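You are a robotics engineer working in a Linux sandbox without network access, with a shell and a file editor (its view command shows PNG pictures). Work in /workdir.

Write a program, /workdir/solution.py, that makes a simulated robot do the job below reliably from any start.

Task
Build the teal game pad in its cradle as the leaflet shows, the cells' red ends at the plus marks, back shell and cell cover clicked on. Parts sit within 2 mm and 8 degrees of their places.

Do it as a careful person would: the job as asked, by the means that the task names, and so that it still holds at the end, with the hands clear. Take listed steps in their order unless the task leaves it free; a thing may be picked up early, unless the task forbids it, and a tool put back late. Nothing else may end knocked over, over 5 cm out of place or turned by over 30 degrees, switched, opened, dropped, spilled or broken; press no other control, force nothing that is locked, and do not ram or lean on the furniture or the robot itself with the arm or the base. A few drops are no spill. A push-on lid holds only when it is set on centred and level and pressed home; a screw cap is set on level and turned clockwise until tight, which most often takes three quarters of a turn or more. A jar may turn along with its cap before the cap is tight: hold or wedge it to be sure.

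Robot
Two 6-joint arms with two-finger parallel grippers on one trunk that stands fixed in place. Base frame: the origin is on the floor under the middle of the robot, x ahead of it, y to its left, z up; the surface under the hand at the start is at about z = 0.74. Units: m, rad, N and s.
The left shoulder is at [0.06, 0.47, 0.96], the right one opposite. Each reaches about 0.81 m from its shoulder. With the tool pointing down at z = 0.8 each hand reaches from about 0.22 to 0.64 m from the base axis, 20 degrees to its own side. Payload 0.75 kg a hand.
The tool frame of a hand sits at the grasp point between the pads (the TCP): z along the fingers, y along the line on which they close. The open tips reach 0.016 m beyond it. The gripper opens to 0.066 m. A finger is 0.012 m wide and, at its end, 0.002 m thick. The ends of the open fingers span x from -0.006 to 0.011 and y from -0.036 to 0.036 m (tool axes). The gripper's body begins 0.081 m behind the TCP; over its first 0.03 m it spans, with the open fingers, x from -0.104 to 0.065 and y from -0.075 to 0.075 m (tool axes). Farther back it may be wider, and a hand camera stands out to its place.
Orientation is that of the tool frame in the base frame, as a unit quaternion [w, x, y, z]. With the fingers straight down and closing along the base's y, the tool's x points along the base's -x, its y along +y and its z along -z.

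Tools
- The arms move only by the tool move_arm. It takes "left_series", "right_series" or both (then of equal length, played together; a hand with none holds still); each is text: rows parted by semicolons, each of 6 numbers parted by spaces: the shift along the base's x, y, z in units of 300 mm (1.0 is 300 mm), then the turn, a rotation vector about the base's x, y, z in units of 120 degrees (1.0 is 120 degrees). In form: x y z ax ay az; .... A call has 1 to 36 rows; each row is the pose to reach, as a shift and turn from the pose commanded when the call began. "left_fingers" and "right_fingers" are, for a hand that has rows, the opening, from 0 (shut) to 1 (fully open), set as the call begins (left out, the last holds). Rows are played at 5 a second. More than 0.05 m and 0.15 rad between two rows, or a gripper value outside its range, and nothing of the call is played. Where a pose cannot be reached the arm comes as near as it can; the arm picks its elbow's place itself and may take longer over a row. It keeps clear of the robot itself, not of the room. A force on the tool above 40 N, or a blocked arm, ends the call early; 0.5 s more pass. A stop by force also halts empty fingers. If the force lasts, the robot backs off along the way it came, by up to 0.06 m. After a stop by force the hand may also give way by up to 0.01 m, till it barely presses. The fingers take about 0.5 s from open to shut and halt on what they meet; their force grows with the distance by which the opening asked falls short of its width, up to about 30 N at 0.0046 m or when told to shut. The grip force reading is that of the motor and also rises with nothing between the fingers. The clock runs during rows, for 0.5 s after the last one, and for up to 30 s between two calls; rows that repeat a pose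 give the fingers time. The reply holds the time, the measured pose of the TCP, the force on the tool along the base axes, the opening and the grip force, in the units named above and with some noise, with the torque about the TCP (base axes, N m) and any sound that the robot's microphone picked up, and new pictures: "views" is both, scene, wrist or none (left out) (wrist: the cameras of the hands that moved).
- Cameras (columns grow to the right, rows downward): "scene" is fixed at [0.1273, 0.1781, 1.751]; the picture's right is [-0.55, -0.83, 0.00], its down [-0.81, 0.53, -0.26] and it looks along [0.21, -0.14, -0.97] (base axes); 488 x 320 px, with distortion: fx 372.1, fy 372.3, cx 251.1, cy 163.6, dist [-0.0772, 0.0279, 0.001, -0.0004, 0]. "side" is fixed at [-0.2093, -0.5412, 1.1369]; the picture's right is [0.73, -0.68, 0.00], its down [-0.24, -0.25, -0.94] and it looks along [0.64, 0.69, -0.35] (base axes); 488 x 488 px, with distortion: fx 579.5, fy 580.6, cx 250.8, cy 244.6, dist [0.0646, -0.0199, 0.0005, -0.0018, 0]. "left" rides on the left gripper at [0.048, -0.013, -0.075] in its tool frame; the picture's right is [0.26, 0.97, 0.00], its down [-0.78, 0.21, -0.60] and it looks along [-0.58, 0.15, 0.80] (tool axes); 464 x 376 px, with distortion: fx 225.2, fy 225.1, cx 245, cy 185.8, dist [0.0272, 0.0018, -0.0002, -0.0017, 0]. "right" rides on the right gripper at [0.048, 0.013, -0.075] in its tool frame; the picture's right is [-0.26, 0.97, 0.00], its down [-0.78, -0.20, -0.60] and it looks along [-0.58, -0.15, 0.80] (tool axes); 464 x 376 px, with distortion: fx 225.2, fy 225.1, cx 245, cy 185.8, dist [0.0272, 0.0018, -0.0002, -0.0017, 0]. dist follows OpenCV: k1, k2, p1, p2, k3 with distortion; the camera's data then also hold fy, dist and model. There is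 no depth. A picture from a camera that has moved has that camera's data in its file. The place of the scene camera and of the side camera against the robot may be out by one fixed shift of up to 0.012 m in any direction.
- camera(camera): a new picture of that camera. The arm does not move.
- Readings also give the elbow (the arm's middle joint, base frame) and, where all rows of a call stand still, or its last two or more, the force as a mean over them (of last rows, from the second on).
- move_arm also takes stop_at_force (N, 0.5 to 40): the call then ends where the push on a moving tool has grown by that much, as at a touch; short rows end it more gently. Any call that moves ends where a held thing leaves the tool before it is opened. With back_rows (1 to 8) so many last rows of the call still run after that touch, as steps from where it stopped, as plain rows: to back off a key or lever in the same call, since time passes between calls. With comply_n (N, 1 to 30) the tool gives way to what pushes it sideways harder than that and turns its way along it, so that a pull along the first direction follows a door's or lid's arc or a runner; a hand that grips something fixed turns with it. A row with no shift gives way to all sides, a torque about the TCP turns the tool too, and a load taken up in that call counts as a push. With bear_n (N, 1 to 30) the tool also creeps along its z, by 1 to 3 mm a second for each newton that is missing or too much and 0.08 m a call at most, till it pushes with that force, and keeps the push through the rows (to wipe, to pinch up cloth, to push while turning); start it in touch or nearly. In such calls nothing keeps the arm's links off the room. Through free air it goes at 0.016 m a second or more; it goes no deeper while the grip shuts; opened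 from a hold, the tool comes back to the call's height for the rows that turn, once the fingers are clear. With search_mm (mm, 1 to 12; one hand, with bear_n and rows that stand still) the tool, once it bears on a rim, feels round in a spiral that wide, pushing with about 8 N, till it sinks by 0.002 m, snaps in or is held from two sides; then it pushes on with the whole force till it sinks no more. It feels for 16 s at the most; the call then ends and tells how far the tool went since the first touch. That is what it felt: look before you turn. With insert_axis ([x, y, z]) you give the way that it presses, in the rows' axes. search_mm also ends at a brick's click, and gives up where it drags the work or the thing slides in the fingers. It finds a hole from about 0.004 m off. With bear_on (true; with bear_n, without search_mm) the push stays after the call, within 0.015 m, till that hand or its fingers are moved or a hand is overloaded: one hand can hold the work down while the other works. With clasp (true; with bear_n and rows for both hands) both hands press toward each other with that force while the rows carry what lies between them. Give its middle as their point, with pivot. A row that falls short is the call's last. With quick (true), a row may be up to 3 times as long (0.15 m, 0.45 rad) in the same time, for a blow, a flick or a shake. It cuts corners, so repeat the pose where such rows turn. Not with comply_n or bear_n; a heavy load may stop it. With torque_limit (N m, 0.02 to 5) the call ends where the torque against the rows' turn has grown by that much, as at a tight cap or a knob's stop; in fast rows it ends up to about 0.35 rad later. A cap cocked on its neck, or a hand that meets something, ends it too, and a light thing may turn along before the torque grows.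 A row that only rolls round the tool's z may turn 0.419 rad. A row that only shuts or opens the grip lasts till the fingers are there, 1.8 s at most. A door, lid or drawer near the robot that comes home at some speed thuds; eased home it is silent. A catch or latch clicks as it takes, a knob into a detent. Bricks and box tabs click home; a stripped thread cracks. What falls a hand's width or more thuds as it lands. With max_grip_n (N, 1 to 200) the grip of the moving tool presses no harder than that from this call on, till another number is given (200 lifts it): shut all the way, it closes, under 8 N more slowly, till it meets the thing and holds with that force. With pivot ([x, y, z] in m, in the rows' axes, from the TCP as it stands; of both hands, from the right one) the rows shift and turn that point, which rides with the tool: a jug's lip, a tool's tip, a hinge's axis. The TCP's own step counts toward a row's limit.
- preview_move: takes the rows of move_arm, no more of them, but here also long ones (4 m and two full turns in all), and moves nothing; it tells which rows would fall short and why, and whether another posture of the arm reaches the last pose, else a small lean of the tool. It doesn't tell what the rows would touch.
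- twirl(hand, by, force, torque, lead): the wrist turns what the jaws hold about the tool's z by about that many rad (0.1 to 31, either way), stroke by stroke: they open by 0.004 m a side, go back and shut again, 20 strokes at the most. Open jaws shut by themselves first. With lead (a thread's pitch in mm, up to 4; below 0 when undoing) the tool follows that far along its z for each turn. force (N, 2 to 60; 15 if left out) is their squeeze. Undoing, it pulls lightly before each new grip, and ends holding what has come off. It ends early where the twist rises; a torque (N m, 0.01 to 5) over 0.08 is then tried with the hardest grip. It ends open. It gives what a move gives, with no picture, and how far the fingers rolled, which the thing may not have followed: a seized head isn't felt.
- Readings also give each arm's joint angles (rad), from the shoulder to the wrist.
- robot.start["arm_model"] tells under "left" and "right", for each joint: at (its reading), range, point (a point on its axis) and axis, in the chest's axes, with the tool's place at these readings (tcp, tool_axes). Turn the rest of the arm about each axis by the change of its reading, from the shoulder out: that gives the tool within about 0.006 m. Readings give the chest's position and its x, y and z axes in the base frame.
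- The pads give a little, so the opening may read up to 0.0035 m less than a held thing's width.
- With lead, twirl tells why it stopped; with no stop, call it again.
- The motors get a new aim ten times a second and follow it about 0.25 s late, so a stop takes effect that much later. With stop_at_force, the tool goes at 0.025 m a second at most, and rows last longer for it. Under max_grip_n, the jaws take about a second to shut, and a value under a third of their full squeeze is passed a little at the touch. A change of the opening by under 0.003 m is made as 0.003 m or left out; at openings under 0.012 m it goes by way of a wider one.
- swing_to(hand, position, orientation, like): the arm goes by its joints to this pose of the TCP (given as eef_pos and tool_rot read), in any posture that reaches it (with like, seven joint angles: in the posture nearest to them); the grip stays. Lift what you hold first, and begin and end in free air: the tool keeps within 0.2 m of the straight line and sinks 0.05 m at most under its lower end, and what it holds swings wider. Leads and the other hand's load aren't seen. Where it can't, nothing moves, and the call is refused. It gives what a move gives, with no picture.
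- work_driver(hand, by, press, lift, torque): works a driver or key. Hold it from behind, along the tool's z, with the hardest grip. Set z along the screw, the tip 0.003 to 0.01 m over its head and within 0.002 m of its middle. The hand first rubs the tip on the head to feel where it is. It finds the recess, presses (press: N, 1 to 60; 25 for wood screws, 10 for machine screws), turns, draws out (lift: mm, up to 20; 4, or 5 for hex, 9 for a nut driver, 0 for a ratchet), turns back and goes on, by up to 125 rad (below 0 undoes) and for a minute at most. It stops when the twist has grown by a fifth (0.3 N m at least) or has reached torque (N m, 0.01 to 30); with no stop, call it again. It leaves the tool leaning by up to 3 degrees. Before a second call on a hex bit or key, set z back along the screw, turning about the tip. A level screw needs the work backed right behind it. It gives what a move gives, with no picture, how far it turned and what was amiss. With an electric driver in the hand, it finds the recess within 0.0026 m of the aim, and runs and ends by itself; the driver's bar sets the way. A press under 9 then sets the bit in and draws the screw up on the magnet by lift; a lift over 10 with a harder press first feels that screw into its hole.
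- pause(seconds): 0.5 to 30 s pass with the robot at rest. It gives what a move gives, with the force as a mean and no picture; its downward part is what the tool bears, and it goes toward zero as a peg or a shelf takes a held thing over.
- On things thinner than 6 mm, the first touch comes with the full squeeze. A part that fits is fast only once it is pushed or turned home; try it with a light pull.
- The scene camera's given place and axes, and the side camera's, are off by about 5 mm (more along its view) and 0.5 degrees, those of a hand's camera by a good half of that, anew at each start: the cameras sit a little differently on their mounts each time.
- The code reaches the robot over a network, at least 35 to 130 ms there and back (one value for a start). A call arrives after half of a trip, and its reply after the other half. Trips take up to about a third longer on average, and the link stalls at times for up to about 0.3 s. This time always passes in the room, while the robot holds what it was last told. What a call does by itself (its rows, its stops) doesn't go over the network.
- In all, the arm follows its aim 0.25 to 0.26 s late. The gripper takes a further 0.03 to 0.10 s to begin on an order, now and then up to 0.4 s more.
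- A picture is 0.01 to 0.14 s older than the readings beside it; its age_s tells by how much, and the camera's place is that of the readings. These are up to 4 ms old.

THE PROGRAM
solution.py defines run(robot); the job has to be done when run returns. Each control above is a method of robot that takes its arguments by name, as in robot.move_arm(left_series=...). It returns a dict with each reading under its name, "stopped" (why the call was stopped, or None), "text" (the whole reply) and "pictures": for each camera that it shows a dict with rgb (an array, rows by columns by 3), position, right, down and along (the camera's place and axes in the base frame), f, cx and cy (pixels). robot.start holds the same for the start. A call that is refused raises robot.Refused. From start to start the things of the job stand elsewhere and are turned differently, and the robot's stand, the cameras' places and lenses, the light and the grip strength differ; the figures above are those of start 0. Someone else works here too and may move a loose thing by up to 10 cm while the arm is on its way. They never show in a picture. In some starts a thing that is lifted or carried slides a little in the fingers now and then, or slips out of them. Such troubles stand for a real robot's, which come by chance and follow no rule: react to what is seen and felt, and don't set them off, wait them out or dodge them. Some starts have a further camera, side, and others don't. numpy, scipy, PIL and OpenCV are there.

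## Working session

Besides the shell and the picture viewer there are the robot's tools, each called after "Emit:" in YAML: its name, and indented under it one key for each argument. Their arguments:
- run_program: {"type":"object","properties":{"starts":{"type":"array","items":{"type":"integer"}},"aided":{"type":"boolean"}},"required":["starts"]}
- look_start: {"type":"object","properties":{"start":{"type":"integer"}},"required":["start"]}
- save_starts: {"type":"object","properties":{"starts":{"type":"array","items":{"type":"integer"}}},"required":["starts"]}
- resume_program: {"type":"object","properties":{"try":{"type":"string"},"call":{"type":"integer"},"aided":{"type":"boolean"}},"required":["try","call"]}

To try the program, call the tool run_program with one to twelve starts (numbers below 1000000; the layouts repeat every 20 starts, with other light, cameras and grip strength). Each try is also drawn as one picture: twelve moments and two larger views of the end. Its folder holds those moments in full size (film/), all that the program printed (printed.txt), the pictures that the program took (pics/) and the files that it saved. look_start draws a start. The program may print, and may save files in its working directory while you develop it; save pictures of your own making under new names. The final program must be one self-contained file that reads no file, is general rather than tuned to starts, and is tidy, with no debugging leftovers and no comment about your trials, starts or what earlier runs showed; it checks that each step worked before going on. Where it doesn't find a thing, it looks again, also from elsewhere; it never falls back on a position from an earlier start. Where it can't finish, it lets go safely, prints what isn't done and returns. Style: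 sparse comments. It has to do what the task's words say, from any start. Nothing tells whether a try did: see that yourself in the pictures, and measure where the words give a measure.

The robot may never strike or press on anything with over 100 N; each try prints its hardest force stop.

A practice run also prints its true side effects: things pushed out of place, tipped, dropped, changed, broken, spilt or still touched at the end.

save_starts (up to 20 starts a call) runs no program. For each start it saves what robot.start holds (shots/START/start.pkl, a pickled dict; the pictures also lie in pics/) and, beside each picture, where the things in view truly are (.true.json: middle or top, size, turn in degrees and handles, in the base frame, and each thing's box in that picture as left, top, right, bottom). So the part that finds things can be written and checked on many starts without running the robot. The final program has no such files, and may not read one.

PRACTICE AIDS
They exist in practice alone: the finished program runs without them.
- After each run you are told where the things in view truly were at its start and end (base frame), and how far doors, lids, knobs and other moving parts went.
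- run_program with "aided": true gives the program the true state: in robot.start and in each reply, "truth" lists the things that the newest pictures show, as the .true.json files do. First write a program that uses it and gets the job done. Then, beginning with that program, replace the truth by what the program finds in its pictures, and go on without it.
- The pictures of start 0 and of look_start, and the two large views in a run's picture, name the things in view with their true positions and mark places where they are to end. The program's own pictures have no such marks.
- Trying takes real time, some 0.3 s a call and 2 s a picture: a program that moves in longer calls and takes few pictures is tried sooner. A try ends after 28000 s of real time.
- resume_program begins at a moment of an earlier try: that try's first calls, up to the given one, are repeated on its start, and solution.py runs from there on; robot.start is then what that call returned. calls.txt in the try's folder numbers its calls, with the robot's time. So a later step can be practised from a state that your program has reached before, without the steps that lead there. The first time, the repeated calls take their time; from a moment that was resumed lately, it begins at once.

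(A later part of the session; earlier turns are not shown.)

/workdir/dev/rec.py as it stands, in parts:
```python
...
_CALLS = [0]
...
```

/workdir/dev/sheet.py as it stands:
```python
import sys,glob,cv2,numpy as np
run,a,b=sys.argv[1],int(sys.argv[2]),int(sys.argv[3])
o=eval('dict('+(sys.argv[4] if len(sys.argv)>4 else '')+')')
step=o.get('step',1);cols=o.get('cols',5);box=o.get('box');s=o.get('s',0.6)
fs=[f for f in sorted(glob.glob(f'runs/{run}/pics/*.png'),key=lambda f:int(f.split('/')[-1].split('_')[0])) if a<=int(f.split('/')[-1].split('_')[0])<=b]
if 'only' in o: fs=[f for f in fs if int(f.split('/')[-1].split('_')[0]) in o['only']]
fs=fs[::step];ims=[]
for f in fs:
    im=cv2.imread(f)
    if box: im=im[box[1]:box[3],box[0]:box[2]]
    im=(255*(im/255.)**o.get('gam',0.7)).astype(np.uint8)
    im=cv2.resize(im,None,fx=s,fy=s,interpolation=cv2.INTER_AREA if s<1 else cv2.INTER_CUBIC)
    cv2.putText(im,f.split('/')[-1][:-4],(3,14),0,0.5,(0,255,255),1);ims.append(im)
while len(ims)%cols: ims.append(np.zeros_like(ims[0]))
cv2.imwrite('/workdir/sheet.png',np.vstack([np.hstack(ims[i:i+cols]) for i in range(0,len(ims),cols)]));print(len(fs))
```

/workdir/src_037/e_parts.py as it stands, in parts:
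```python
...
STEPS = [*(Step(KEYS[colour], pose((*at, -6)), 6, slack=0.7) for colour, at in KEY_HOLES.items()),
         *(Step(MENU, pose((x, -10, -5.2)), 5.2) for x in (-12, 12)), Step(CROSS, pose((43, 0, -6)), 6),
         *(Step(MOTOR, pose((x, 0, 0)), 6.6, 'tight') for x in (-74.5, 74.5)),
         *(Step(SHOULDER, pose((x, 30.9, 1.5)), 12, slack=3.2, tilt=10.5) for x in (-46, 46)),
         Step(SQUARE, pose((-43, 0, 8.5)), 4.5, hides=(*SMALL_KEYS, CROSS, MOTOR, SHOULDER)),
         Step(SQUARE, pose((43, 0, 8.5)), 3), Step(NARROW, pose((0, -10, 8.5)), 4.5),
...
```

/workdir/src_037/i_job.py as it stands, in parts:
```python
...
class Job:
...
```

View /workdir/sheet.png

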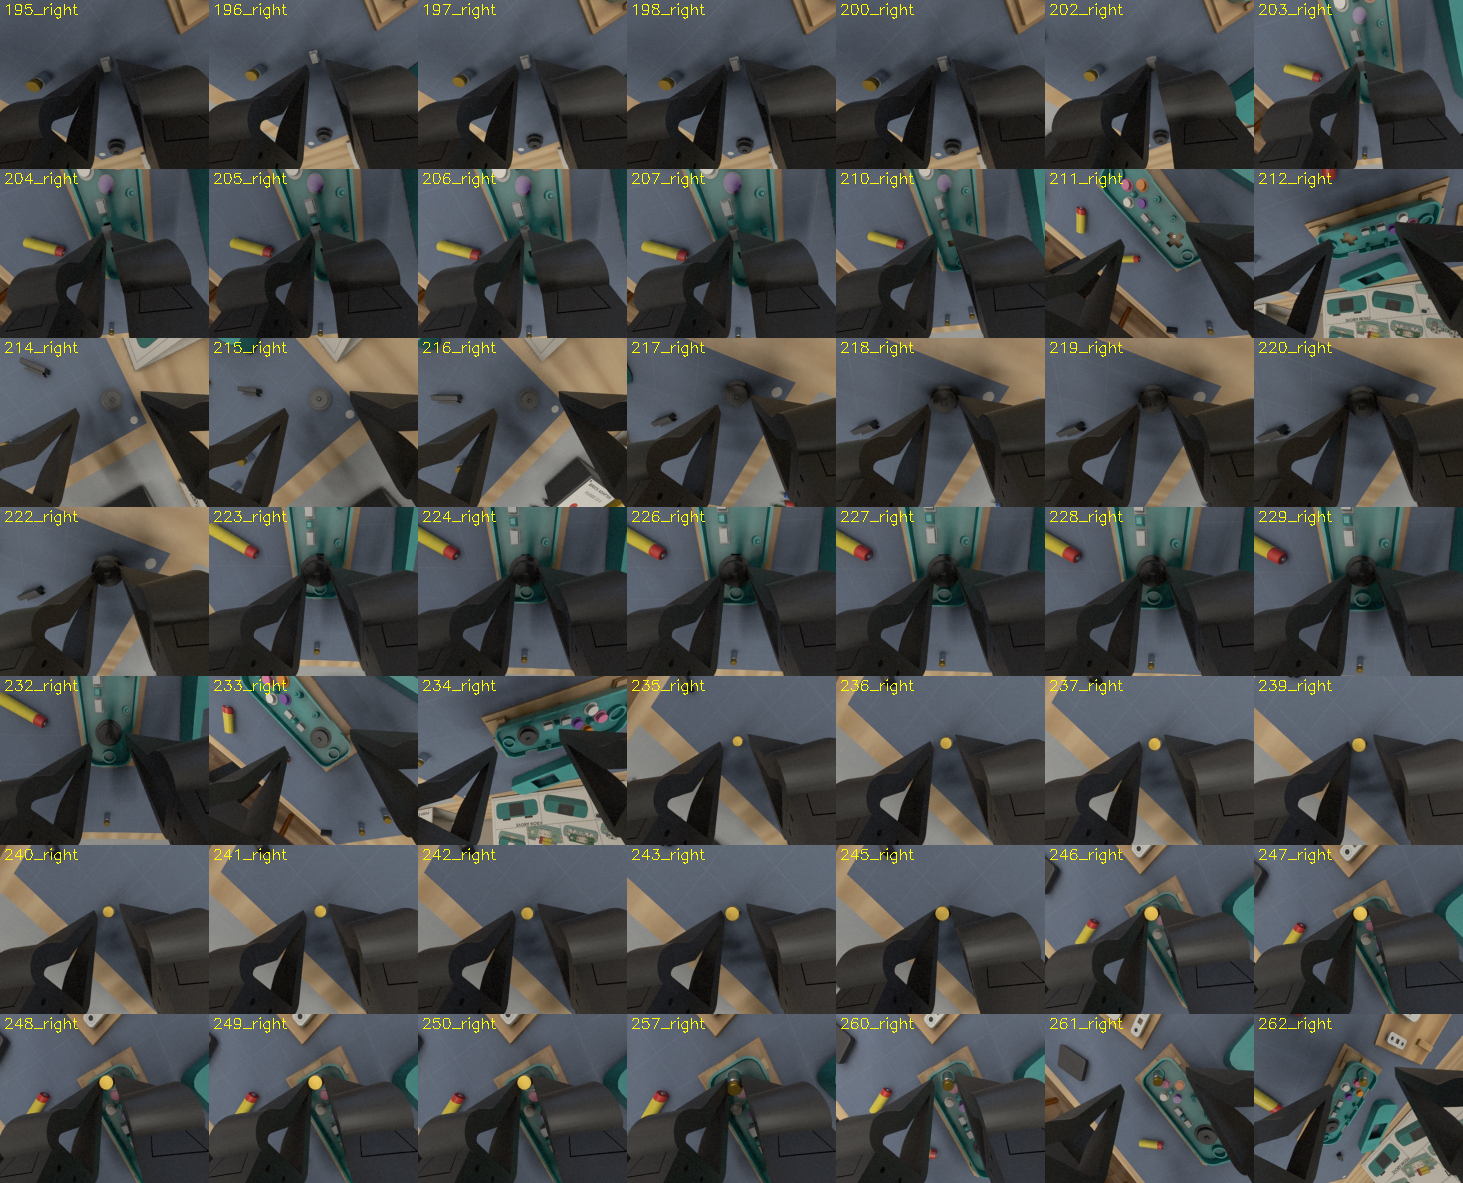

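```bash
cd /workdir && python dev/sheet.py 037_start83 246 262 "cols=5,s=1.5,box=(140,60,340,260)"; grep -n "Step(MOTOR\|MOTOR" src/e_parts.py; sed -n '/^class Step/,/^STEPS/p' src/e_parts.py; sed -n '/^STEPS/,$p' src/e_parts.py
```

```text
9
129:MOTOR = Kind('motor', Shape(Prism(disc(13.6), 0, 17, 'steel'), Prism(disc(3), 17, 18.3, 'steel', drawn='none'),
183:         *(Step(MOTOR, pose((x, 0, 0)), 6.6, 'tight') for x in (-74.5, 74.5)),
185:         Step(SQUARE, pose((-43, 0, 8.5)), 4.5, hides=(*SMALL_KEYS, CROSS, MOTOR, SHOULDER)),
187:         Step(BOARD, pose((0, 0, 12.9)), 6, hides=(SQUARE, NARROW, MOTOR, SHOULDER)),
189:         Step(BACK, pose((0, 0, 10.5)), 3, 'snap', hides=(BOARD, MOTOR)),
class Step:
    """A part's seat in the front shell's frame, how far it slides in, and whether it is loose, tight or snaps.

    It is steered by its base, goes in corner first by the tilt, and may be let go as far above the seat as the slack says.
    The kinds that it hides are looked over first."""
    kind: Kind
    seat: np.ndarray
    stroke: float
    fit: str = 'loose'
    base: Kind = FRONT
    slack: float = 0.0
    tilt: float = 0.0
    hides: tuple = ()

    @property
    def margins(self):
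        """How far the part may be off its seat."""
        tilts = {SHOULDER: (11, 6), CELL: (6, 7.5)}.get(self.kind, (6, 6))
        return np.r_[1.6, 1.6, 1 if self.fit == 'tight' else 1.5, np.radians([*tilts, 6])]

    def goals(self, shell, arm):
        return lifted(shell @ self.seat @ self.kind.symmetries @ turned(Y, arm.sign * self.tilt), self.slack)

    def nearest_seat(self, local):
        return min(self.seat @ self.kind.symmetries, key=lambda seat: np.linalg.norm(difference(seat, local)[3:]))


STEPS = [*(Step(KEYS[colour], pose((*at, -6)), 6, slack=0.7) for colour, at in KEY_HOLES.items()),
STEPS = [*(Step(KEYS[colour], pose((*at, -6)), 6, slack=0.7) for colour, at in KEY_HOLES.items()),
         *(Step(MENU, pose((x, -10, -5.2)), 5.2) for x in (-12, 12)), Step(CROSS, pose((43, 0, -6)), 6),
         *(Step(MOTOR, pose((x, 0, 0)), 6.6, 'tight') for x in (-74.5, 74.5)),
         *(Step(SHOULDER, pose((x, 30.9, 1.5)), 12, slack=3.2, tilt=10.5) for x in (-46, 46)),
         Step(SQUARE, pose((-43, 0, 8.5)), 4.5, hides=(*SMALL_KEYS, CROSS, MOTOR, SHOULDER)),
         Step(SQUARE, pose((43, 0, 8.5)), 3), Step(NARROW, pose((0, -10, 8.5)), 4.5),
         Step(BOARD, pose((0, 0, 12.9)), 6, hides=(SQUARE, NARROW, MOTOR, SHOULDER)),
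         *(Step(CELL, turned(Y, 90, (-0.5, y, 23.7)), 8, 'snap', BOARD) for y in (5.55, -12.05)),
         Step(BACK, pose((0, 0, 10.5)), 3, 'snap', hides=(BOARD, MOTOR)),
         Step(COVER, pose((0, 0, 32.3)), 2.2, 'snap', BACK)]


@dataclass(eq=False)
class Thing:
    """A part with its pose, which is also kept in the shell's frame once it is there, and the least score at which it passes as seated."""
    kind: Kind
    pose: np.ndarray
    step: Step = None
    local: np.ndarray = None
    sure: bool = True
    least: float = 0.47

    @property
    def middle(self):
        return carry(self.pose, self.kind.shape.middle)
```

View /workdir/sheet.png

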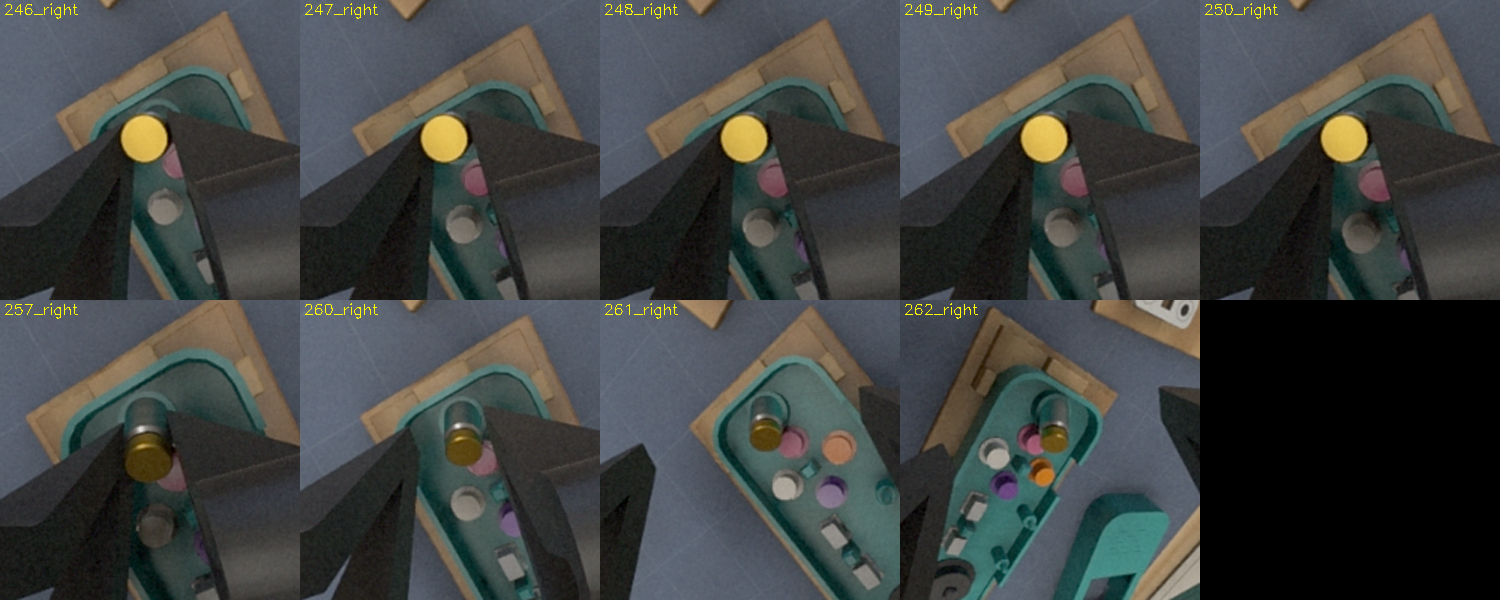

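```bash
cd /workdir && cat build.sh dev/rec.py; cat tr.sh
```

```text
#!/bin/bash
cd /workdir; cat src/*.py dev/rec.py "$@" > solution.py; python -c "import ast;ast.parse(open('solution.py').read())"


import os, pickle, time
_T0 = time.time()
_CALLS = [0]
def trace(*a):
    with open('trace.txt', 'a') as f:
        with np.printoptions(precision=2, suppress=True, linewidth=200):
            print(f'[{_CALLS[0]}]', *[round(float(x), 2) if isinstance(x, (float, np.floating)) else x for x in a], file=f)
def dump(**k):
    with open('log.pkl', 'ab') as f: pickle.dump(dict(call=_CALLS[0], **k), f)
def record(arm, path, free):
    dump(what='follow', side=arm.side, path=np.array(path), free=free, q=arm.q, aim=arm.aim, seen=arm.picture is not None, errors=arm.errors.copy(), force=arm.force)
def slim(r):
    r = {k: v for k, v in r.items() if k not in ('text',)}
    if r.get('pictures'): r['pictures'] = {n: {k: v for k, v in p.items() if k != 'rgb'} for n, p in r['pictures'].items()}
    return r
class Recorder:
    def __init__(self, robot):
        self.robot, self.start, self.Refused = robot, robot.start, robot.Refused
        dump(what='start', reply=slim(robot.start))
    def __getattr__(self, name):
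        def call(**k):
            r = getattr(self.robot, name)(**k); _CALLS[0] += 1
            dump(what='call', name=name, args=k, reply=slim(r))
            extra = {k: v for k, v in r.items() if v and not k.startswith(('left_', 'right_', 'chest', 'clock', 'text', 'pictures', 'truth', 'stops so')) and 'joints allow' not in k}
            if extra: trace(extra)
            return r
        return call
def shown(sighting, thing, why=''):
    dump(what='sight', side=sighting.picture.arm.side, kind=thing.kind.name, camera=sighting.camera, pose=sighting.pose, support=sighting.support, count=sighting.count, why=why, mount=sighting.picture.arm.mount, gap=sighting.picture.gap)

KINDS = {k.name: k for k in [*KEYS.values(), MENU, CROSS, MOTOR, SHOULDER, SQUARE, NARROW, BOARD, CELL, BACK, COVER, FRONT, CRADLE]}
_ARM = ('mount', 'errors', 'encoder_bias', 'drift_doubt', 'opening', 'hold', 'aim', 'astray', 'mat', 'q')
def checkpoint(job):
    state = dict(clock=job.busy.reply['clock'], busy=job.arms.index(job.busy), mat=job.mat, bare=(job.bare * 255).astype(np.uint8), width=job.width, grasp=job.grasp, surveyed=job.surveyed,
                 things=[(t.kind.name, t.pose, STEPS.index(t.step) if t.step else None, t.local, t.sure) for t in job.things],
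                 last={k.name: v for k, v in job.last_seen.items()},
                 arms=[({k: getattr(a, k) for k in _ARM}, job.things.index(a.load) if a.load else None) for a in job.arms])
    os.makedirs('states', exist_ok=True)
    with open(f'states/{_CALLS[0]}.pkl', 'wb') as f: pickle.dump(state, f)
def load_state(job, state):
    job.things = [Thing(KINDS[n], T, None if s is None else STEPS[s], *L) for n, T, s, *L in state['things']]
    job.front, job.mat, job.bare, job.width = job.things[0], state['mat'], state['bare'].astype(np.float32) / 255, state['width']
    job.grasp = state.get('grasp'); job.surveyed = state.get('surveyed', levelled(job.front.pose))
    job.busy, job.last_seen = job.arms[state['busy']], {KINDS[k]: v for k, v in state['last'].items()}
    for a, (d, load) in zip(job.arms, state['arms']):
        a.__dict__.update(d); a.load = None if load is None else job.things[load]
def restore(job):
    if job.robot.start['clock'] < 1: return False
    import glob
    s = os.getcwd().split('_start')[-1].split('_')[0]
    for f in sorted(glob.glob(f'../*_start{s}*/states/*.pkl'), reverse=True):
        state = pickle.load(open(f, 'rb'))
        if abs(state['clock'] - job.robot.start['clock']) < 0.02:
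            load_state(job, state); _CALLS[0] = int(os.path.basename(f)[:-4]); trace('restored', f); return True
    raise SystemExit('no state')
def skip_steps():
    n = int(os.getcwd().split('_start')[-1].split('_')[0])
    todo = {1: STEPS[4:], 2: STEPS[14:], 3: STEPS[7:11] + STEPS[14:], 4: STEPS[9:11] + STEPS[14:], 5: STEPS[9:11]}.get(n // 100, STEPS)
    Job.open_steps = lambda self: [step for step in todo if not any(thing.step is step for thing in self.things)]
def told(plan):
    trace('STEP', plan.thing.kind.name, plan.arm.side, plan.cost, 'seat' if plan.seats else 'relay', 'lean', angle(plan.pick[:3, 2], -Z), angle(plan.put[:3, 2], -Z), plan.thing.middle, 'width', plan.width, plan.thing.sure, 'at', carry(plan.grasp, TIP))
#!/bin/bash
# tr.sh RUN [from] [to] [pattern]
awk -v a=${2:-0} -v b=${3:-99999} '{n=substr($1,2)+0; if(n>=a&&n<=b)print}' /workdir/runs/$1/trace.txt | grep -E "${4:-STEP|LAND|WIGGLE|PUSH|turn|CHECK|SETBACK|seek|gap|PRESS|push|heard|stopped}" | sed -E 's/ +/ /g; s/\[ /[/g; s/ \]/]/g' | cut -c1-${W:-150}
```

```bash
cd /workdir && cat src/g_planning.py; sed -n 1,165p src/e_parts.py
```

```text
# ---------------------------------------------------------------- planning

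MAT = np.array([390.0, 640.0])
TRUNK = 176.0
FALLEN = 35
CHANCE = np.random.default_rng(0)
PICK_STROKE, RELEASE_STROKE = 11.0, 3.5
HAND_CORNERS = np.vstack([BODY[ConvexHull(BODY).vertices], on_fingers(finger_section(TIP[2]), FULL_GAP)[:, 1::2].reshape(-1, 3)])
VIEW_TURNS = np.array([aimed((0, 0, 0), yaw, lean) @ turned(X, side) for yaw, lean, side in itertools.product(
    range(0, 360, 20), range(-30, 61, 6), range(-24, 25, 12))])


class Relief:
    """The heights of the known things round a spot, a cell to the millimetre."""
    HALF = 230
    MARGINS = ((0, 0.2, 12), (1, 0.5, 2.5), (2, 0.8, 1.2), (3, 1.1, 0.6), (5, 1.4, 0.3))

    def __init__(self, things, spot):
        self.origin = spot[:2] - self.HALF
        self.heights = np.full((2 * self.HALF,) * 2, TABLE, np.float32)
        for thing in things:
            points = carry(thing.pose, thing.kind.shape.skin[0])
            np.maximum.at(self.heights, self.cells(points), points[:, 2].astype(np.float32))
        self.widened = {}

    def cells(self, points):
        at = np.clip(points[..., :2] - self.origin, 0, 2 * self.HALF - 1).astype(int)
        return at[..., 0], at[..., 1]

    def above(self, points, radius):
        """How far the points lie above the highest thing within the radius."""
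        if radius not in self.widened:
            form = cv2.MORPH_ELLIPSE if radius < 8 else cv2.MORPH_RECT
            self.widened[radius] = cv2.dilate(self.heights, cv2.getStructuringElement(form, (2 * radius + 1,) * 2))
        return points[..., 2] - self.widened[radius][self.cells(points)]

    def footing(self, shape, T):
        """How far the shape must be lifted from T to lie on what is there."""
        return -np.percentile(self.above(carry(T, shape.skin[0][:400]), 0), 12)

    def clash(self, shape, poses):
        """A cost for each pose in which the shape would come down on something."""
        points = carry_all(poses, shape.skin[0][:400]) * (1, 1, 0) + Z * TABLE
        return 30 * (self.above(points, 3) < -1).any(1)

    def crowding(self, tools, widths, stroke):
        """A cost for each tool pose that grows as the hand comes near things."""
        cost = np.zeros(len(tools))
        for width in np.unique(widths):
            same = widths == width
            hand = np.vstack([on_fingers(FINGER_SKIN, min(gap, FULL_GAP)).reshape(-1, 3) for gap in (width, width + stroke)])
            points = carry_all(tools[same], hand)
            for radius, margin, price in self.MARGINS:
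                cost[same] += price * np.clip(margin - self.above(points, radius).min(1), 0, 3 if radius == 0 else 1)
        room = self.above(carry_all(tools, BODY), 16).min(1)
        return cost + np.where(room < 6, np.inf, 6 * np.exp(-np.maximum(room, 0) / 10))

    def stroke(self, tool, width):
        """How far the fingers have room to open."""
        return min((11, 9, 7, 5.5, 4), key=lambda stroke: (1 + stroke / 10) * self.crowding(tool[None], np.array([width]), stroke)[0] + 25 / stroke)


def strain(arm, tools):
    """A cost for each tool pose that grows toward the limits of the arm, the trunk and the leaflets behind the mat."""
    q = arm.joints_for(tools)
    spare = np.minimum(q - LOWEST, HIGHEST - q)
    cost = (np.array([2, 2.5, 7, 2, 3, 4]) * np.exp(-np.maximum(spare, -0.03) / (0.1, 0.06, 0.12, 0.2, 0.12, 0.12))).sum(-1)
    x, y, z = np.moveaxis(carry_all(tools, HAND_CORNERS), -1, 0)
    behind = x - (arm.mat[0] + MAT[0] / 2) - 0.5 * (z - TABLE) + 30 * (abs(y - arm.mat[1]) > MAT[1] / 2 + 90)
    cost += np.clip(behind.max(1) / 15 + 1, 0, 2.5) ** 2
    barred = (x < TRUNK) | (np.hypot(x - arm.shoulder[0], y - arm.shoulder[1]) < 165)
    barred |= (abs(y - arm.mat[1]) > MAT[1] / 2 + 40) & (z < TABLE + 45) & (HAND_CORNERS[:, 2] < 0)
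    return np.where((spare < (0.05, -0.03, 0.01, 0.1, 0.05, 0.1)).any(-1) | barred.any(1), np.inf, cost)


def grasp_costs(arm, kind, poses, relief, stroke, limit=25):
    """The cost of each grasp of the part in each of the poses, and the tool's poses for them."""
    grasps, widths, _ = kind.grasps
    tools = poses[:, None] @ grasps
    cost = np.full(tools.shape[:2], np.inf)
    lean = np.degrees(np.arccos(np.clip(-tools[..., 2, 2], -1, 1)))
    k = np.nonzero((lean < 56) & (abs(tools[..., 2, 1]) < 0.6))
    if len(k[0]):
        sight = np.degrees(np.arccos(-tools[k][:, 2, :3] @ unit(TIP - arm.mount[:3, 3])))
        tilt = np.degrees(np.arcsin(tools[k][:, 2, 1]))
        cost[k] = (lean[k] / 28) ** 2 + (np.maximum(sight - 22, 0) / 26) ** 2 + (tilt / 15) ** 2
        cost[k] += np.maximum(strain(arm, tools[k]), strain(arm, lifted(tools[k], 65)))
    k = np.nonzero(cost < 25)
    if len(k[0]):
        cost[k] += relief.crowding(tools[k], widths[k[1]], stroke)
    return np.where(cost < limit, cost, np.inf), tools


def cheapest(cost, tools):
    """For each arm and grasp the least cost over the poses, and the tool's pose for it."""
    arms, grasps = np.indices(cost[:, 0].shape)
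    best = arms, cost.argmin(1), grasps
    return cost[best], tools[best]


@dataclass
class Transfer:
    """One grasp that takes a thing from where it lies to its seat or to a spot on the mat."""
    cost: float
    arm: Arm
    thing: Thing
    number: int
    pick: np.ndarray
    put: np.ndarray
    seats: bool

    def __post_init__(self):
        self.grasp, self.width, _ = (column[self.number] for column in self.thing.kind.grasps)


def leaning_on(rest, shape, tilts):
    """The rest, tilted by each of the angles about either level axis and set on the plane, with a cost for each."""
    poses = [(turned(axis, tilt) @ rest, (tilt / 9) ** 2) for tilt in tilts for axis in (X, Y)[:1 + bool(tilt)]]
    return [lifted(T, -carry(T, shape.corners)[:, 2].min()) for T, _ in poses], np.array([cost for _, cost in poses])


def plan_transfer(arms, things, thing, goals, spots, detour, whim=0.0):
    """The best first leg toward one of either arm's goals: straight there, or to a free spot from which the thing is taken anew.

    A thing that has fallen over is stood up in one or more legs, and may be let go with a tilt.
    The whim varies the choice of grasp and admits more cramped ones."""
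    kind, others = thing.kind, [other for other in things if other is not thing]

    def costs(poses, *surroundings):
        each = zip(arms, np.broadcast_to(poses, (len(arms), *poses.shape[-3:])))
        return [np.array(column) for column in zip(*(grasp_costs(arm, kind, own, *surroundings) for arm, own in each))]

    here, own = Relief(others, thing.middle), kind.grasps[2] + whim * CHANCE.random(len(kind.grasps[2]))
    for stroke in (PICK_STROKE, PICK_STROKE / 2):
        first, picks = cheapest(*costs(thing.pose @ kind.symmetries, here, stroke, 25 + 22 * whim))
        if (own + first).min() < 12:
            break
    last, puts = cheapest(*costs(goals, Relief(others, goals[0, 0, :3, 3]), RELEASE_STROKE))
    onward = own + 1.5 * (last + [strain(arm, tools) for arm, tools in zip(arms, puts)])
    onward[:, kind.grasps[2] >= MAKESHIFT] = np.inf
    seats = np.ones(last.shape, bool)
    fallen = kind.tumble(thing.pose) > FALLEN
    yaws = np.array([turned(Z, yaw) for yaw in range(0, 360, 30 if fallen else 15)])
    rests = sorted((rest for rest in kind.rests if kind.tumble(rest) < 135), key=kind.tumble) if fallen else kind.rests[:1]
    for rest in rests if np.isfinite(first).any() else ():
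        if (first + onward).min() <= max(onward.min() + (own + first).min() + detour, 45 * (rest is not kind.rests[0])) < np.inf:
            break
        tilted, wobble = leaning_on(rest, kind.shape, (0, -10, 10, -20, 20) if fallen else (0,))
        for spot, before in itertools.product(spots[:3 if fallen else 5], [onward]):
            poses = np.vstack([pose((*spot, TABLE)) @ yaws @ T for T in tilted])
            there = Relief(others, poses[0, :3, 3])
            cost, tools = costs(poses, there, PICK_STROKE)
            cost += there.clash(kind.shape, poses)[:, None]
            later = (cost[:, :len(yaws)] + before[:, None]).min((0, 2))
            total, tools = cheapest(detour + 0.5 * own + 0.6 * cost + np.add.outer(wobble, later).reshape(-1, 1), tools)
            better = total < onward
            onward, puts[better], seats[better] = np.minimum(total, onward), tools[better], False
    best = np.unravel_index((first + onward).argmin(), first.shape)
    return Transfer((first + onward)[best], arms[best[0]], thing, best[1], picks[best], puts[best], seats[best])


def obstacles(arms, things, thing):
    """The loose things near this one, first those without which it is easiest to take."""
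    skin = cKDTree(carry(thing.pose, thing.kind.shape.skin[0]))
    gaps = {other: skin.query(carry(other.pose, other.kind.shape.skin[0][:2000]))[0].min()
            for other in things if other is not thing and other.local is None and other.sure}

    def ease(without):
        relief = Relief([other for other in things if other not in (thing, without)], thing.middle)
        return min(grasp_costs(arm, thing.kind, thing.pose @ thing.kind.symmetries, relief, PICK_STROKE / 2)[0].min() for arm in arms)

    costs = {other: ease(other) for other in gaps if gaps[other] < 110}
    return sorted((other for other in costs if np.isfinite(costs[other]) or gaps[other] < 40), key=lambda other: (costs[other], gaps[other]))


def viewpoint(arm, target, distance, ray, yaw=None):
    """A pose from which the hand's camera sees the target, about along the ray: (cost, pose)."""
    tools = VIEW_TURNS.copy()
    rays = tools[:, :3, :3] @ unit([-0.4, -0.1 * arm.sign, 0.92])
    tools[:, :3, 3] = target - distance * rays - tools[:, :3, :3] @ arm.mount[:3, 3]
    low = np.maximum(SAFE_HEIGHT - carry_all(tools, HAND_CORNERS)[..., 2].min(1), 0)
    tools[:, :3, 3] -= rays * (low / np.maximum(-rays[:, 2], 0.3))[:, None]
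    cost = strain(arm, tools) + (angle(rays, ray) / 16) ** 2 + low / 60
    if yaw is None:
        cost += 0.3 * abs(arm.joints_for(tools) - arm.q).max(1)
    else:
        cost += (angle(tools[:, :3, 1], aimed(target, yaw)[:3, 1]) / 25) ** 2
    return cost.min(), tools[cost.argmin()]


# ---------------------------------------------------------------- parts

ROUND = 24
MAKESHIFT = 15
KEY_HOLES = {'pink': (-57.5, 0), 'orange': (-43, 14.5), 'purple': (-28.5, 0), 'white': (-43, -14.5)}
OUTLINE, HOLLOW = rect(176, 60, corner=16.5), rect(170.8, 54.8, corner=13.9)


@dataclass
class Grip:
    """Two faces to pinch: the point between them, the line across, and how far the tips should pass the point.

    A grip that costs MAKESHIFT or more only brings a part within better reach."""
    centre: tuple
    across: np.ndarray
    width: float
    reach: float
    cost: float = 0.0


@dataclass(eq=False)
class Kind:
    """A kind of part; it looks the same after a 1/turns turn about its z."""
    name: str
    shape: Shape
    turns: int = 1
    grips: tuple = ()
    squeeze: float = 30.0
    down: tuple = (0, 0, -1)
    level: float = TABLE

    @property
    def clarity(self):
        """The least support at which a fit counts; glossy black parts show faint edges."""
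        return 0.27 if self.shape.prisms[0].colour == 'black' else 0.37

    @cached_property
    def symmetries(self):
        return np.array([turned(Z, 360 * k / self.turns) for k in range(self.turns)])

    def tumble(self, T):
        """By how many degrees it is turned over from the way in which it usually lies."""
        return angle(T[2, :3] @ self.symmetries[:, :3, :3], -np.array(self.down)).min()

    @cached_property
    def rests(self):
        """The poses in which it lies steady on a level plane through the origin, the usual one first."""
        centre = self.shape.centroid
        hull = ConvexHull(self.shape.corners - centre)
        tipped = unit(hull.equations[:, None, :3] + 0.08 * np.vstack([np.eye(3), -np.eye(3)]))
        steady = (tipped @ hull.points[hull.vertices].T).max(2).min(1) > -hull.equations[:, 3] - 0.01
        faces, found = sorted(hull.equations[steady], key=lambda face: -face[:3] @ self.down), []
        for *down, depth in faces:
            down = (np.hypot(*down[:2]), 0, down[2]) if self.turns == ROUND else down
            if depth > 1.32 * faces[0][3] and all(angle(S[:3, :3] @ down, -R[2, :3]) > 9 for R in found for S in self.symmetries):
                R = Rotation.align_vectors(-Z, down)[0].as_matrix()
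                found.append(pose(-depth * Z - R @ centre, R))
        return found

    @cached_property
    def grasps(self):
        """Tool poses in the part's frame, with their widths and costs."""
        found = []
        for grip, sign in itertools.product(self.grips, (1, -1)):
            across, down = sign * grip.across, unit(grip.across * grip.across[2] - Z)
            fingers = on_fingers(FINGER_SKIN, grip.width + 2.4).reshape(-1, 3)
            for R, back in itertools.product(about(across, np.radians(np.arange(0, 360, 6))), (0, 0.3, 0.6, 0.9)):
                R = np.c_[np.cross(across, R @ down), across, R @ down]
                G = pose(grip.centre - R @ (TIP - Z * grip.reach * (1 - back)), R)
                tight = [self.shape.inside(carry(G, fingers + Z * room)).any() for room in (0.8, 1.6, 2.4)]
                if not tight[0]:
                    found.append((G, grip.width, grip.cost + 1.5 * back + 2 * back ** 2 + 1.3 * sum(tight)))
        return [np.array(column) for column in zip(*found)]


def front_shell():
    holes = [disc(12.4, *at) for at in KEY_HOLES.values()] + [plus(28.6, 10.3, 43)]
    holes += [rect(11.7, 7.7, x, -10) for x in (-12, 12)]
    wall = np.vstack([[(-57.1, 30)], np.roll(OUTLINE, -7, 0), [(57.1, 30), (57.1, 27.4)],
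                      np.roll(HOLLOW, -7, 0)[::-1], [(-57.1, 27.4)]])
    prisms = [Prism(OUTLINE, -2.4, 0, 'teal', holes), Prism(OUTLINE, 0, 1.8, 'teal', [HOLLOW]),
              Prism(wall, 1.8, 10.5, 'teal'), Prism(rect(69.8, 2.6, 0, 28.7), 1.8, 10.5, 'teal'),
              Prism(rect(6, 6, -43), 0, 11.3, 'teal'), Prism(rect(6, 6, 0, -10), 0, 11.3, 'teal')]
    for side in (-1, 1):
        prisms += [Prism(disc(19, 74.5 * side), 0, 6.6, 'teal', [disc(14.4, 74.5 * side)]),
                   Prism(disc(7.6, 16 * side, 19.5), 0, 12.9, 'teal'), Prism(disc(3.6, 16 * side, 19.5), 12.9, 18.9, 'teal')]
    return Kind('front shell', Shape(*prisms, spacing=1.5))


def round_key(colour):
    shape = Shape(Prism(disc(11.1), 0, 6, colour), Prism(disc(15.1), 6, 7.1, colour), Prism(disc(10.9), 7.1, 14.5, colour))
    grips = Grip((0, 0, 12), Y, 10.9, 3), Grip((0, 0, 0.5), Y, 11.1, 4, 3), Grip((0, 0, 8), Y, 15.1, 3, 3)
    return Kind(colour + ' key', shape, ROUND, grips)


def contact_pad(name, outline, dots, turns, grips):
    prisms = [Prism(disc(4.9, *at), 2.9, 3.9, 'black') for at in dots]
    return Kind(name, Shape(Prism(outline, 0, 3.9, 'pad', [rect(6.6, 6.6)]), *prisms), turns, grips, 10, level=TABLE + 14)


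def circuit_board():
    prisms = [Prism(rect(126, 48, corner=3.5), 0, 1.6, 'green', [disc(4.8, x, 19.5) for x in (-16, 16)]),
              Prism(rect(56.2, 37.6, 0, -3.25), 1.6, 3.7, 'holder'),
              Prism(rect(14.4, 14.4, -46.1), 1.6, 2.6, 'black'), Prism(rect(15.6, 17.8, 52.1), 1.6, 4.2, 'steel')]
    for side in (-1, 1):
        prisms += [Prism(rect(2.4, 37.6, 26.9 * side, -3.25), 1.6, 12.85, 'holder'),
                   Prism(plus(9.5, 2.6, 35.1, 8.8 * side - 3.25), 0.6, 1.6, 'holder')]
        prisms += [Prism(rect(5.9, 2.4, 18 * side, 17.6 * k - 3.25), 3.7, 10.5, 'holder') for k in (-1, 0, 1)]
    grips = [Grip((0, y, 9), X, 56.2, 4, cost) for y, cost in ((-3.25, 0.3), (-11, 1.5), (3, 0), (9, 0.3))]
    grips += [Grip((x, -3.25, 8.5), Y, 37.6, 4, 3) for x in (-22.5, 22.5)]
    return Kind('board', Shape(*prisms, spacing=1.5), 1, grips)


FRONT = front_shell()
PLATE = Prism(rect(199, 83.1), -14.6, -9.9, 'wood')
CRADLE = Kind('cradle', Shape(PLATE, *[Prism(rect(24, 70, x), -9.9, 2, 'wood') for x in (-80, 80)], spacing=4))
CRADLED = Shape(*FRONT.shape.prisms, PLATE, spacing=1.5)
KEYS = {colour: round_key(colour) for colour in KEY_HOLES}
MENU = Kind('menu key', Shape(Prism(rect(10.8, 6.7), 0, 5.2, 'grey'), Prism(rect(14.1, 10.05), 5.2, 6.4, 'grey'),
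                              Prism(rect(11.3, 7.35), 6.4, 13.5, 'grey')), 2,
            (Grip((0, 0, 11.2), Y, 7.35, 3), Grip((0, 0, 11.2), X, 11.3, 3), Grip((0, 0, 0), Y, 6.7, 3.5, 2), Grip((0, 0, 0), X, 10.8, 3.5, 2),
             Grip((0, 0, 7), Y, 10.05, 3, 3), Grip((0, 0, 7), X, 14.1, 3, 3)))
SMALL_KEYS = (*KEYS.values(), MENU)
CROSS = Kind('cross key', Shape(Prism(plus(27.2, 9), 0, 6, 'black'), Prism(disc(34.1), 6, 7.1, 'black'),
                                Prism(disc(25.6), 7.1, 14.5, 'black'), Prism(rect(5.95, 5.95), 14.5, 17.3, 'black')), 4,
             [Grip((0, 0, 13), spin(Z * a) @ Y, 25.6, 2.8) for a in np.arange(6) * np.pi / 12] + [Grip((0, 0, 2), Y, 27.2, 3, 1)])
MOTOR = Kind('motor', Shape(Prism(disc(13.6), 0, 17, 'steel'), Prism(disc(3), 17, 18.3, 'steel', drawn='none'),
                            Prism(disc(12.5), 18.3, 23.9, 'brass')), ROUND, (Grip((0, 0, 16), Y, 13.6, 4), Grip((0, 0, 8), Y, 13.6, 4, 1)))
SHOULDER = Kind('shoulder key', Shape(Prism(rect(31.7, 6.9, 0, 3.1), 0, 14.2, 'black'), Prism(rect(21.4, 3.7, 0, -2.2), 1.8, 8.2, 'black'),
                                      Prism(rect(26.6, 1.7, 0, -4.9), 0, 8.2, 'black')), 1,
                (*(Grip((0, y, 11), X, 31.7, 3.5, y - 3.3) for y in (3.3, 4.4, 5.5)), Grip((0, 1.5, 9), X, 31.7, 2.5, 3),
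                 Grip((0, 3.1, 12.4), Y, 6.9, 2.6, 3.5)))
SQUARE = contact_pad('square pad', rect(42, 42, corner=10.4), [(14.5, 0), (0, 14.5), (-14.5, 0), (0, -14.5)], 4,
                     (Grip((0, 0, 2.2), Y, 42, 2.4),))
NARROW = contact_pad('narrow pad', rect(38, 15.1, corner=4.4), [(12, 0), (-12, 0)], 2,
                     (Grip((0, 0, 2.2), Y, 15.1, 3), Grip((0, 0, 2.2), X, 38, 3, 1)))
BOARD = circuit_board()
CELL = Kind('cell', Shape(Prism(disc(14.15), -24.3, 15, 'yellow'), Prism(disc(14.15), 15, 24.3, 'red'),
                          Prism(disc(5), 24.3, 25.3, 'steel', drawn='none')), ROUND,
            [Grip((0, 0, z), Y, 14.15, 3, abs(z) / 8) for z in (0, -5, 5)], down=(1, 0, 0))
BACK = Kind('back shell', Shape(Prism(OUTLINE, 0, 21.6, 'teal', [HOLLOW]), Prism(OUTLINE, 21.6, 24, 'teal', [rect(57.6, 43.6)], 'top'),
                                Prism(HOLLOW, -3, 0, 'teal', [rect(168, 52, corner=12.5)], 'none'), spacing=1.5), 2,
            [Grip((x, 0, 19), Y, 60, 6, abs(x) / 20) for x in (0, -20, 20)]
            + [Grip((58.4, y, 22), X, 59.2, 5, 3) for y in (0, -8, 8)]
            + [Grip((66, 0, 20), spin(X * tilt) @ Y, 60 + 10 * abs(tilt), 6, MAKESHIFT + 30 * abs(tilt)) for tilt in (0, -0.17, 0.17)], 20)
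COVER = Kind('cover', Shape(Prism(rect(56.6, 42.6), 0, 2.2, 'black', drawn='none'),
                            Prism(rect(63, 49, corner=4.6), 2.2, 9.3, 'black'), spacing=1.5), 2,
             [Grip((x, 0, 7), Y, 49, 3, abs(x) / 8) for x in (0, -10, 10)], 20)


@dataclass(eq=False)
class Step:
    """A part's seat in the front shell's frame, how far it slides in, and whether it is loose, tight or snaps.

    It is steered by its base, goes in corner first by the tilt, and may be let go as far above the seat as the slack says.
    The kinds that it hides are looked over first."""
    kind: Kind
    seat: np.ndarray
    stroke: float
    fit: str = 'loose'
    base: Kind = FRONT
    slack: float = 0.0
    tilt: float = 0.0
```

```bash
cd /workdir && cat > dev/x11.py <<'E'

def skip_steps():
    Job.open_steps = lambda self: [step for step in STEPS[:8] if not any(thing.step is step for thing in self.things) and _CALLS[0] < 275]
E
./build.sh dev/x11.py; grep -n "# dev" src/i_job.py | cut -c1-160 | head -50
```

```text
52:        trace('  ' + __import__('sys')._getframe(1).f_code.co_name.upper(), self.thing.kind.name, np.r_[error[:3] @ self.axes, error[3:] * 57], self.arm.forc
201:        trace('calib2', self.front.pose[:3, 3], heading(self.front.pose), [a.errors * 1000 for a in self.arms])  # dev
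208:        dump(what='survey', mat=self.mat, front=self.front.pose, things=[(t.kind.name, t.pose) for t in self.things], arms=[(a.mount, a.errors) for a in sel
223:        trace('mat', self.mat, 'shell', T[:3, 3])  # dev
238:                trace('shell', arm.side, sighting.support, sighting.count)  # dev
246:        trace('calib', T[:3, 3], heading(T), [a.errors * 1000 for a in self.arms])  # dev
261:        shown(seen, thing)  # dev
286:        shown(seen, base)  # dev
287:        trace('   base', seen.support, seen.support, seen.count, difference(seen.pose, usual) * [1, 1, 1, 57, 57, 57])  # dev
317:        trace('   held', seen.support, seen.count, axes.T @ difference(seen.pose, expected) * [1, 1, 1, 57, 57, 57])  # dev
331:        trace('   turn', np.degrees(np.angle(moment)) / 4, abs(moment))  # dev
359:            trace('seek', kind.name, radius, *[f'{f.score:.2f}@{f.thing.middle.round()} up{f.thing.pose[2, 2]:.2f}' for f in finds[:3]])  # dev
393:            trace('   see', seen.support, seen.count, difference(seen.pose, thing.pose) * [1, 1, 1, 57, 57, 57])  # dev
415:            trace('   miss', miss)  # dev
418:        trace('   gap', arm.gap, plan.width, arm.reply[arm.side + '_grasp_force'], 'miss', miss * [1, 1, 1, 57, 57, 57])  # dev
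436:            trace('   blocked', arm.gap, arm.opening)  # dev
480:        trace(' PRESS', kind.name, arm.side, angle(tools[k][:3, 2], -Z), dip)  # dev
503:        trace(' CHECK', kind.name, find.score, error * [1, 1, 1, 57, 57, 57], [round(float(s.support), 2) for s in find.sightings])  # dev
504:        dump(what='check', kind=kind.name, error=error, score=find.score, cameras=list(cameras.values()))  # dev
524:        trace('REVIEW')  # dev
578:            told(plan)  # dev
605:        told(plan)  # dev
632:            checkpoint(self)  # dev
642:                trace('SETBACK', setback)  # dev
644:                if setbacks[step] > 8: break  # dev
659:    robot = Recorder(robot)  # dev
661:    if restore(job): job.survey = lambda: 0  # dev
662:    skip_steps()  # dev
674:    print('real', round(time.time() - _T0), 'cpu', round(time.process_time()), 'sim', job.busy.reply['clock'], 'MB', __import__('resource').getrusage(0).ru_
```

Emit:
run_program:
  starts: [83]
  aided: true

```text
start 83: the program ran to its end; ended at 688 s after 248 calls; force stops 0; side effects: none; picture: runs/038_start83/film.png
truly, at the start (base frame, m): orange round key middle [0.307, -0.041, 0.747], turned 54.0 degrees; purple round key middle [0.563, -0.391, 0.747], turned -120.0 degrees; white round key middle [0.441, -0.432, 0.747], turned 93.0 degrees; pink round key middle [0.335, -0.422, 0.747], turned 143.0 degrees; cross key middle [0.634, -0.31, 0.749], turned 19.0 degrees; menu key middle [0.368, -0.15, 0.747], turned 139.0 degrees; menu key middle [0.497, -0.224, 0.747], turned 158.0 degrees; shoulder key middle [0.295, -0.31, 0.747], turned -25.0 degrees; rumble motor middle [0.468, -0.293, 0.752], turned -35.0 degrees; shoulder key middle [0.56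, -0.22, 0.747], turned -50.0 degrees; rumble motor middle [0.402, -0.314, 0.752], turned -65.0 degrees; square contact pad middle [0.475, 0.206, 0.756], turned -77.0 degrees; square contact pad middle [0.49, 0.142, 0.756], turned -77.0 degrees; narrow contact pad middle [0.502, 0.092, 0.756], turned 13.0 degrees; circuit board middle [0.571, 0.25, 0.757], turned -113.0 degrees; pad cell middle [0.358, 0.039, 0.747], turned 22.0 degrees
truly, at the end (base frame, m): orange round key middle [0.49, -0.011, 0.756], turned 115.0 degrees; purple round key middle [0.476, -0.026, 0.756], turned -119.0 degrees; white round key middle [0.461, -0.012, 0.756], turned -101.0 degrees; pink round key middle [0.476, 0.003, 0.756], turned -18.0 degrees; cross key middle [0.475, -0.097, 0.758], turned 90.0 degrees; menu key middle [0.466, -0.043, 0.757], turned -90.0 degrees; menu key middle [0.466, -0.066, 0.757], turned -90.0 degrees; shoulder key middle [0.295, -0.31, 0.747], turned -25.0 degrees; rumble motor middle [0.468, -0.293, 0.752], turned -35.0 degrees; shoulder key middle [0.56, -0.22, 0.747], turned -50.0 degrees; rumble motor middle [0.476, 0.02, 0.767], turned 83.0 degrees; square contact pad middle [0.475, 0.206, 0.756], turned -77.0 degrees; square contact pad middle [0.49, 0.142, 0.756], turned -77.0 degrees; narrow contact pad middle [0.502, 0.092, 0.756], turned 13.0 degrees; circuit board middle [0.571, 0.25, 0.757], turned -113.0 degrees; pad cell middle [0.358, 0.039, 0.747], turned 22.0 degrees
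pink key: the pink key is not where it was
motor: the motor slid in the fingers
The game pad is built.
real 791 cpu 73 sim 686.1 MB 477
```

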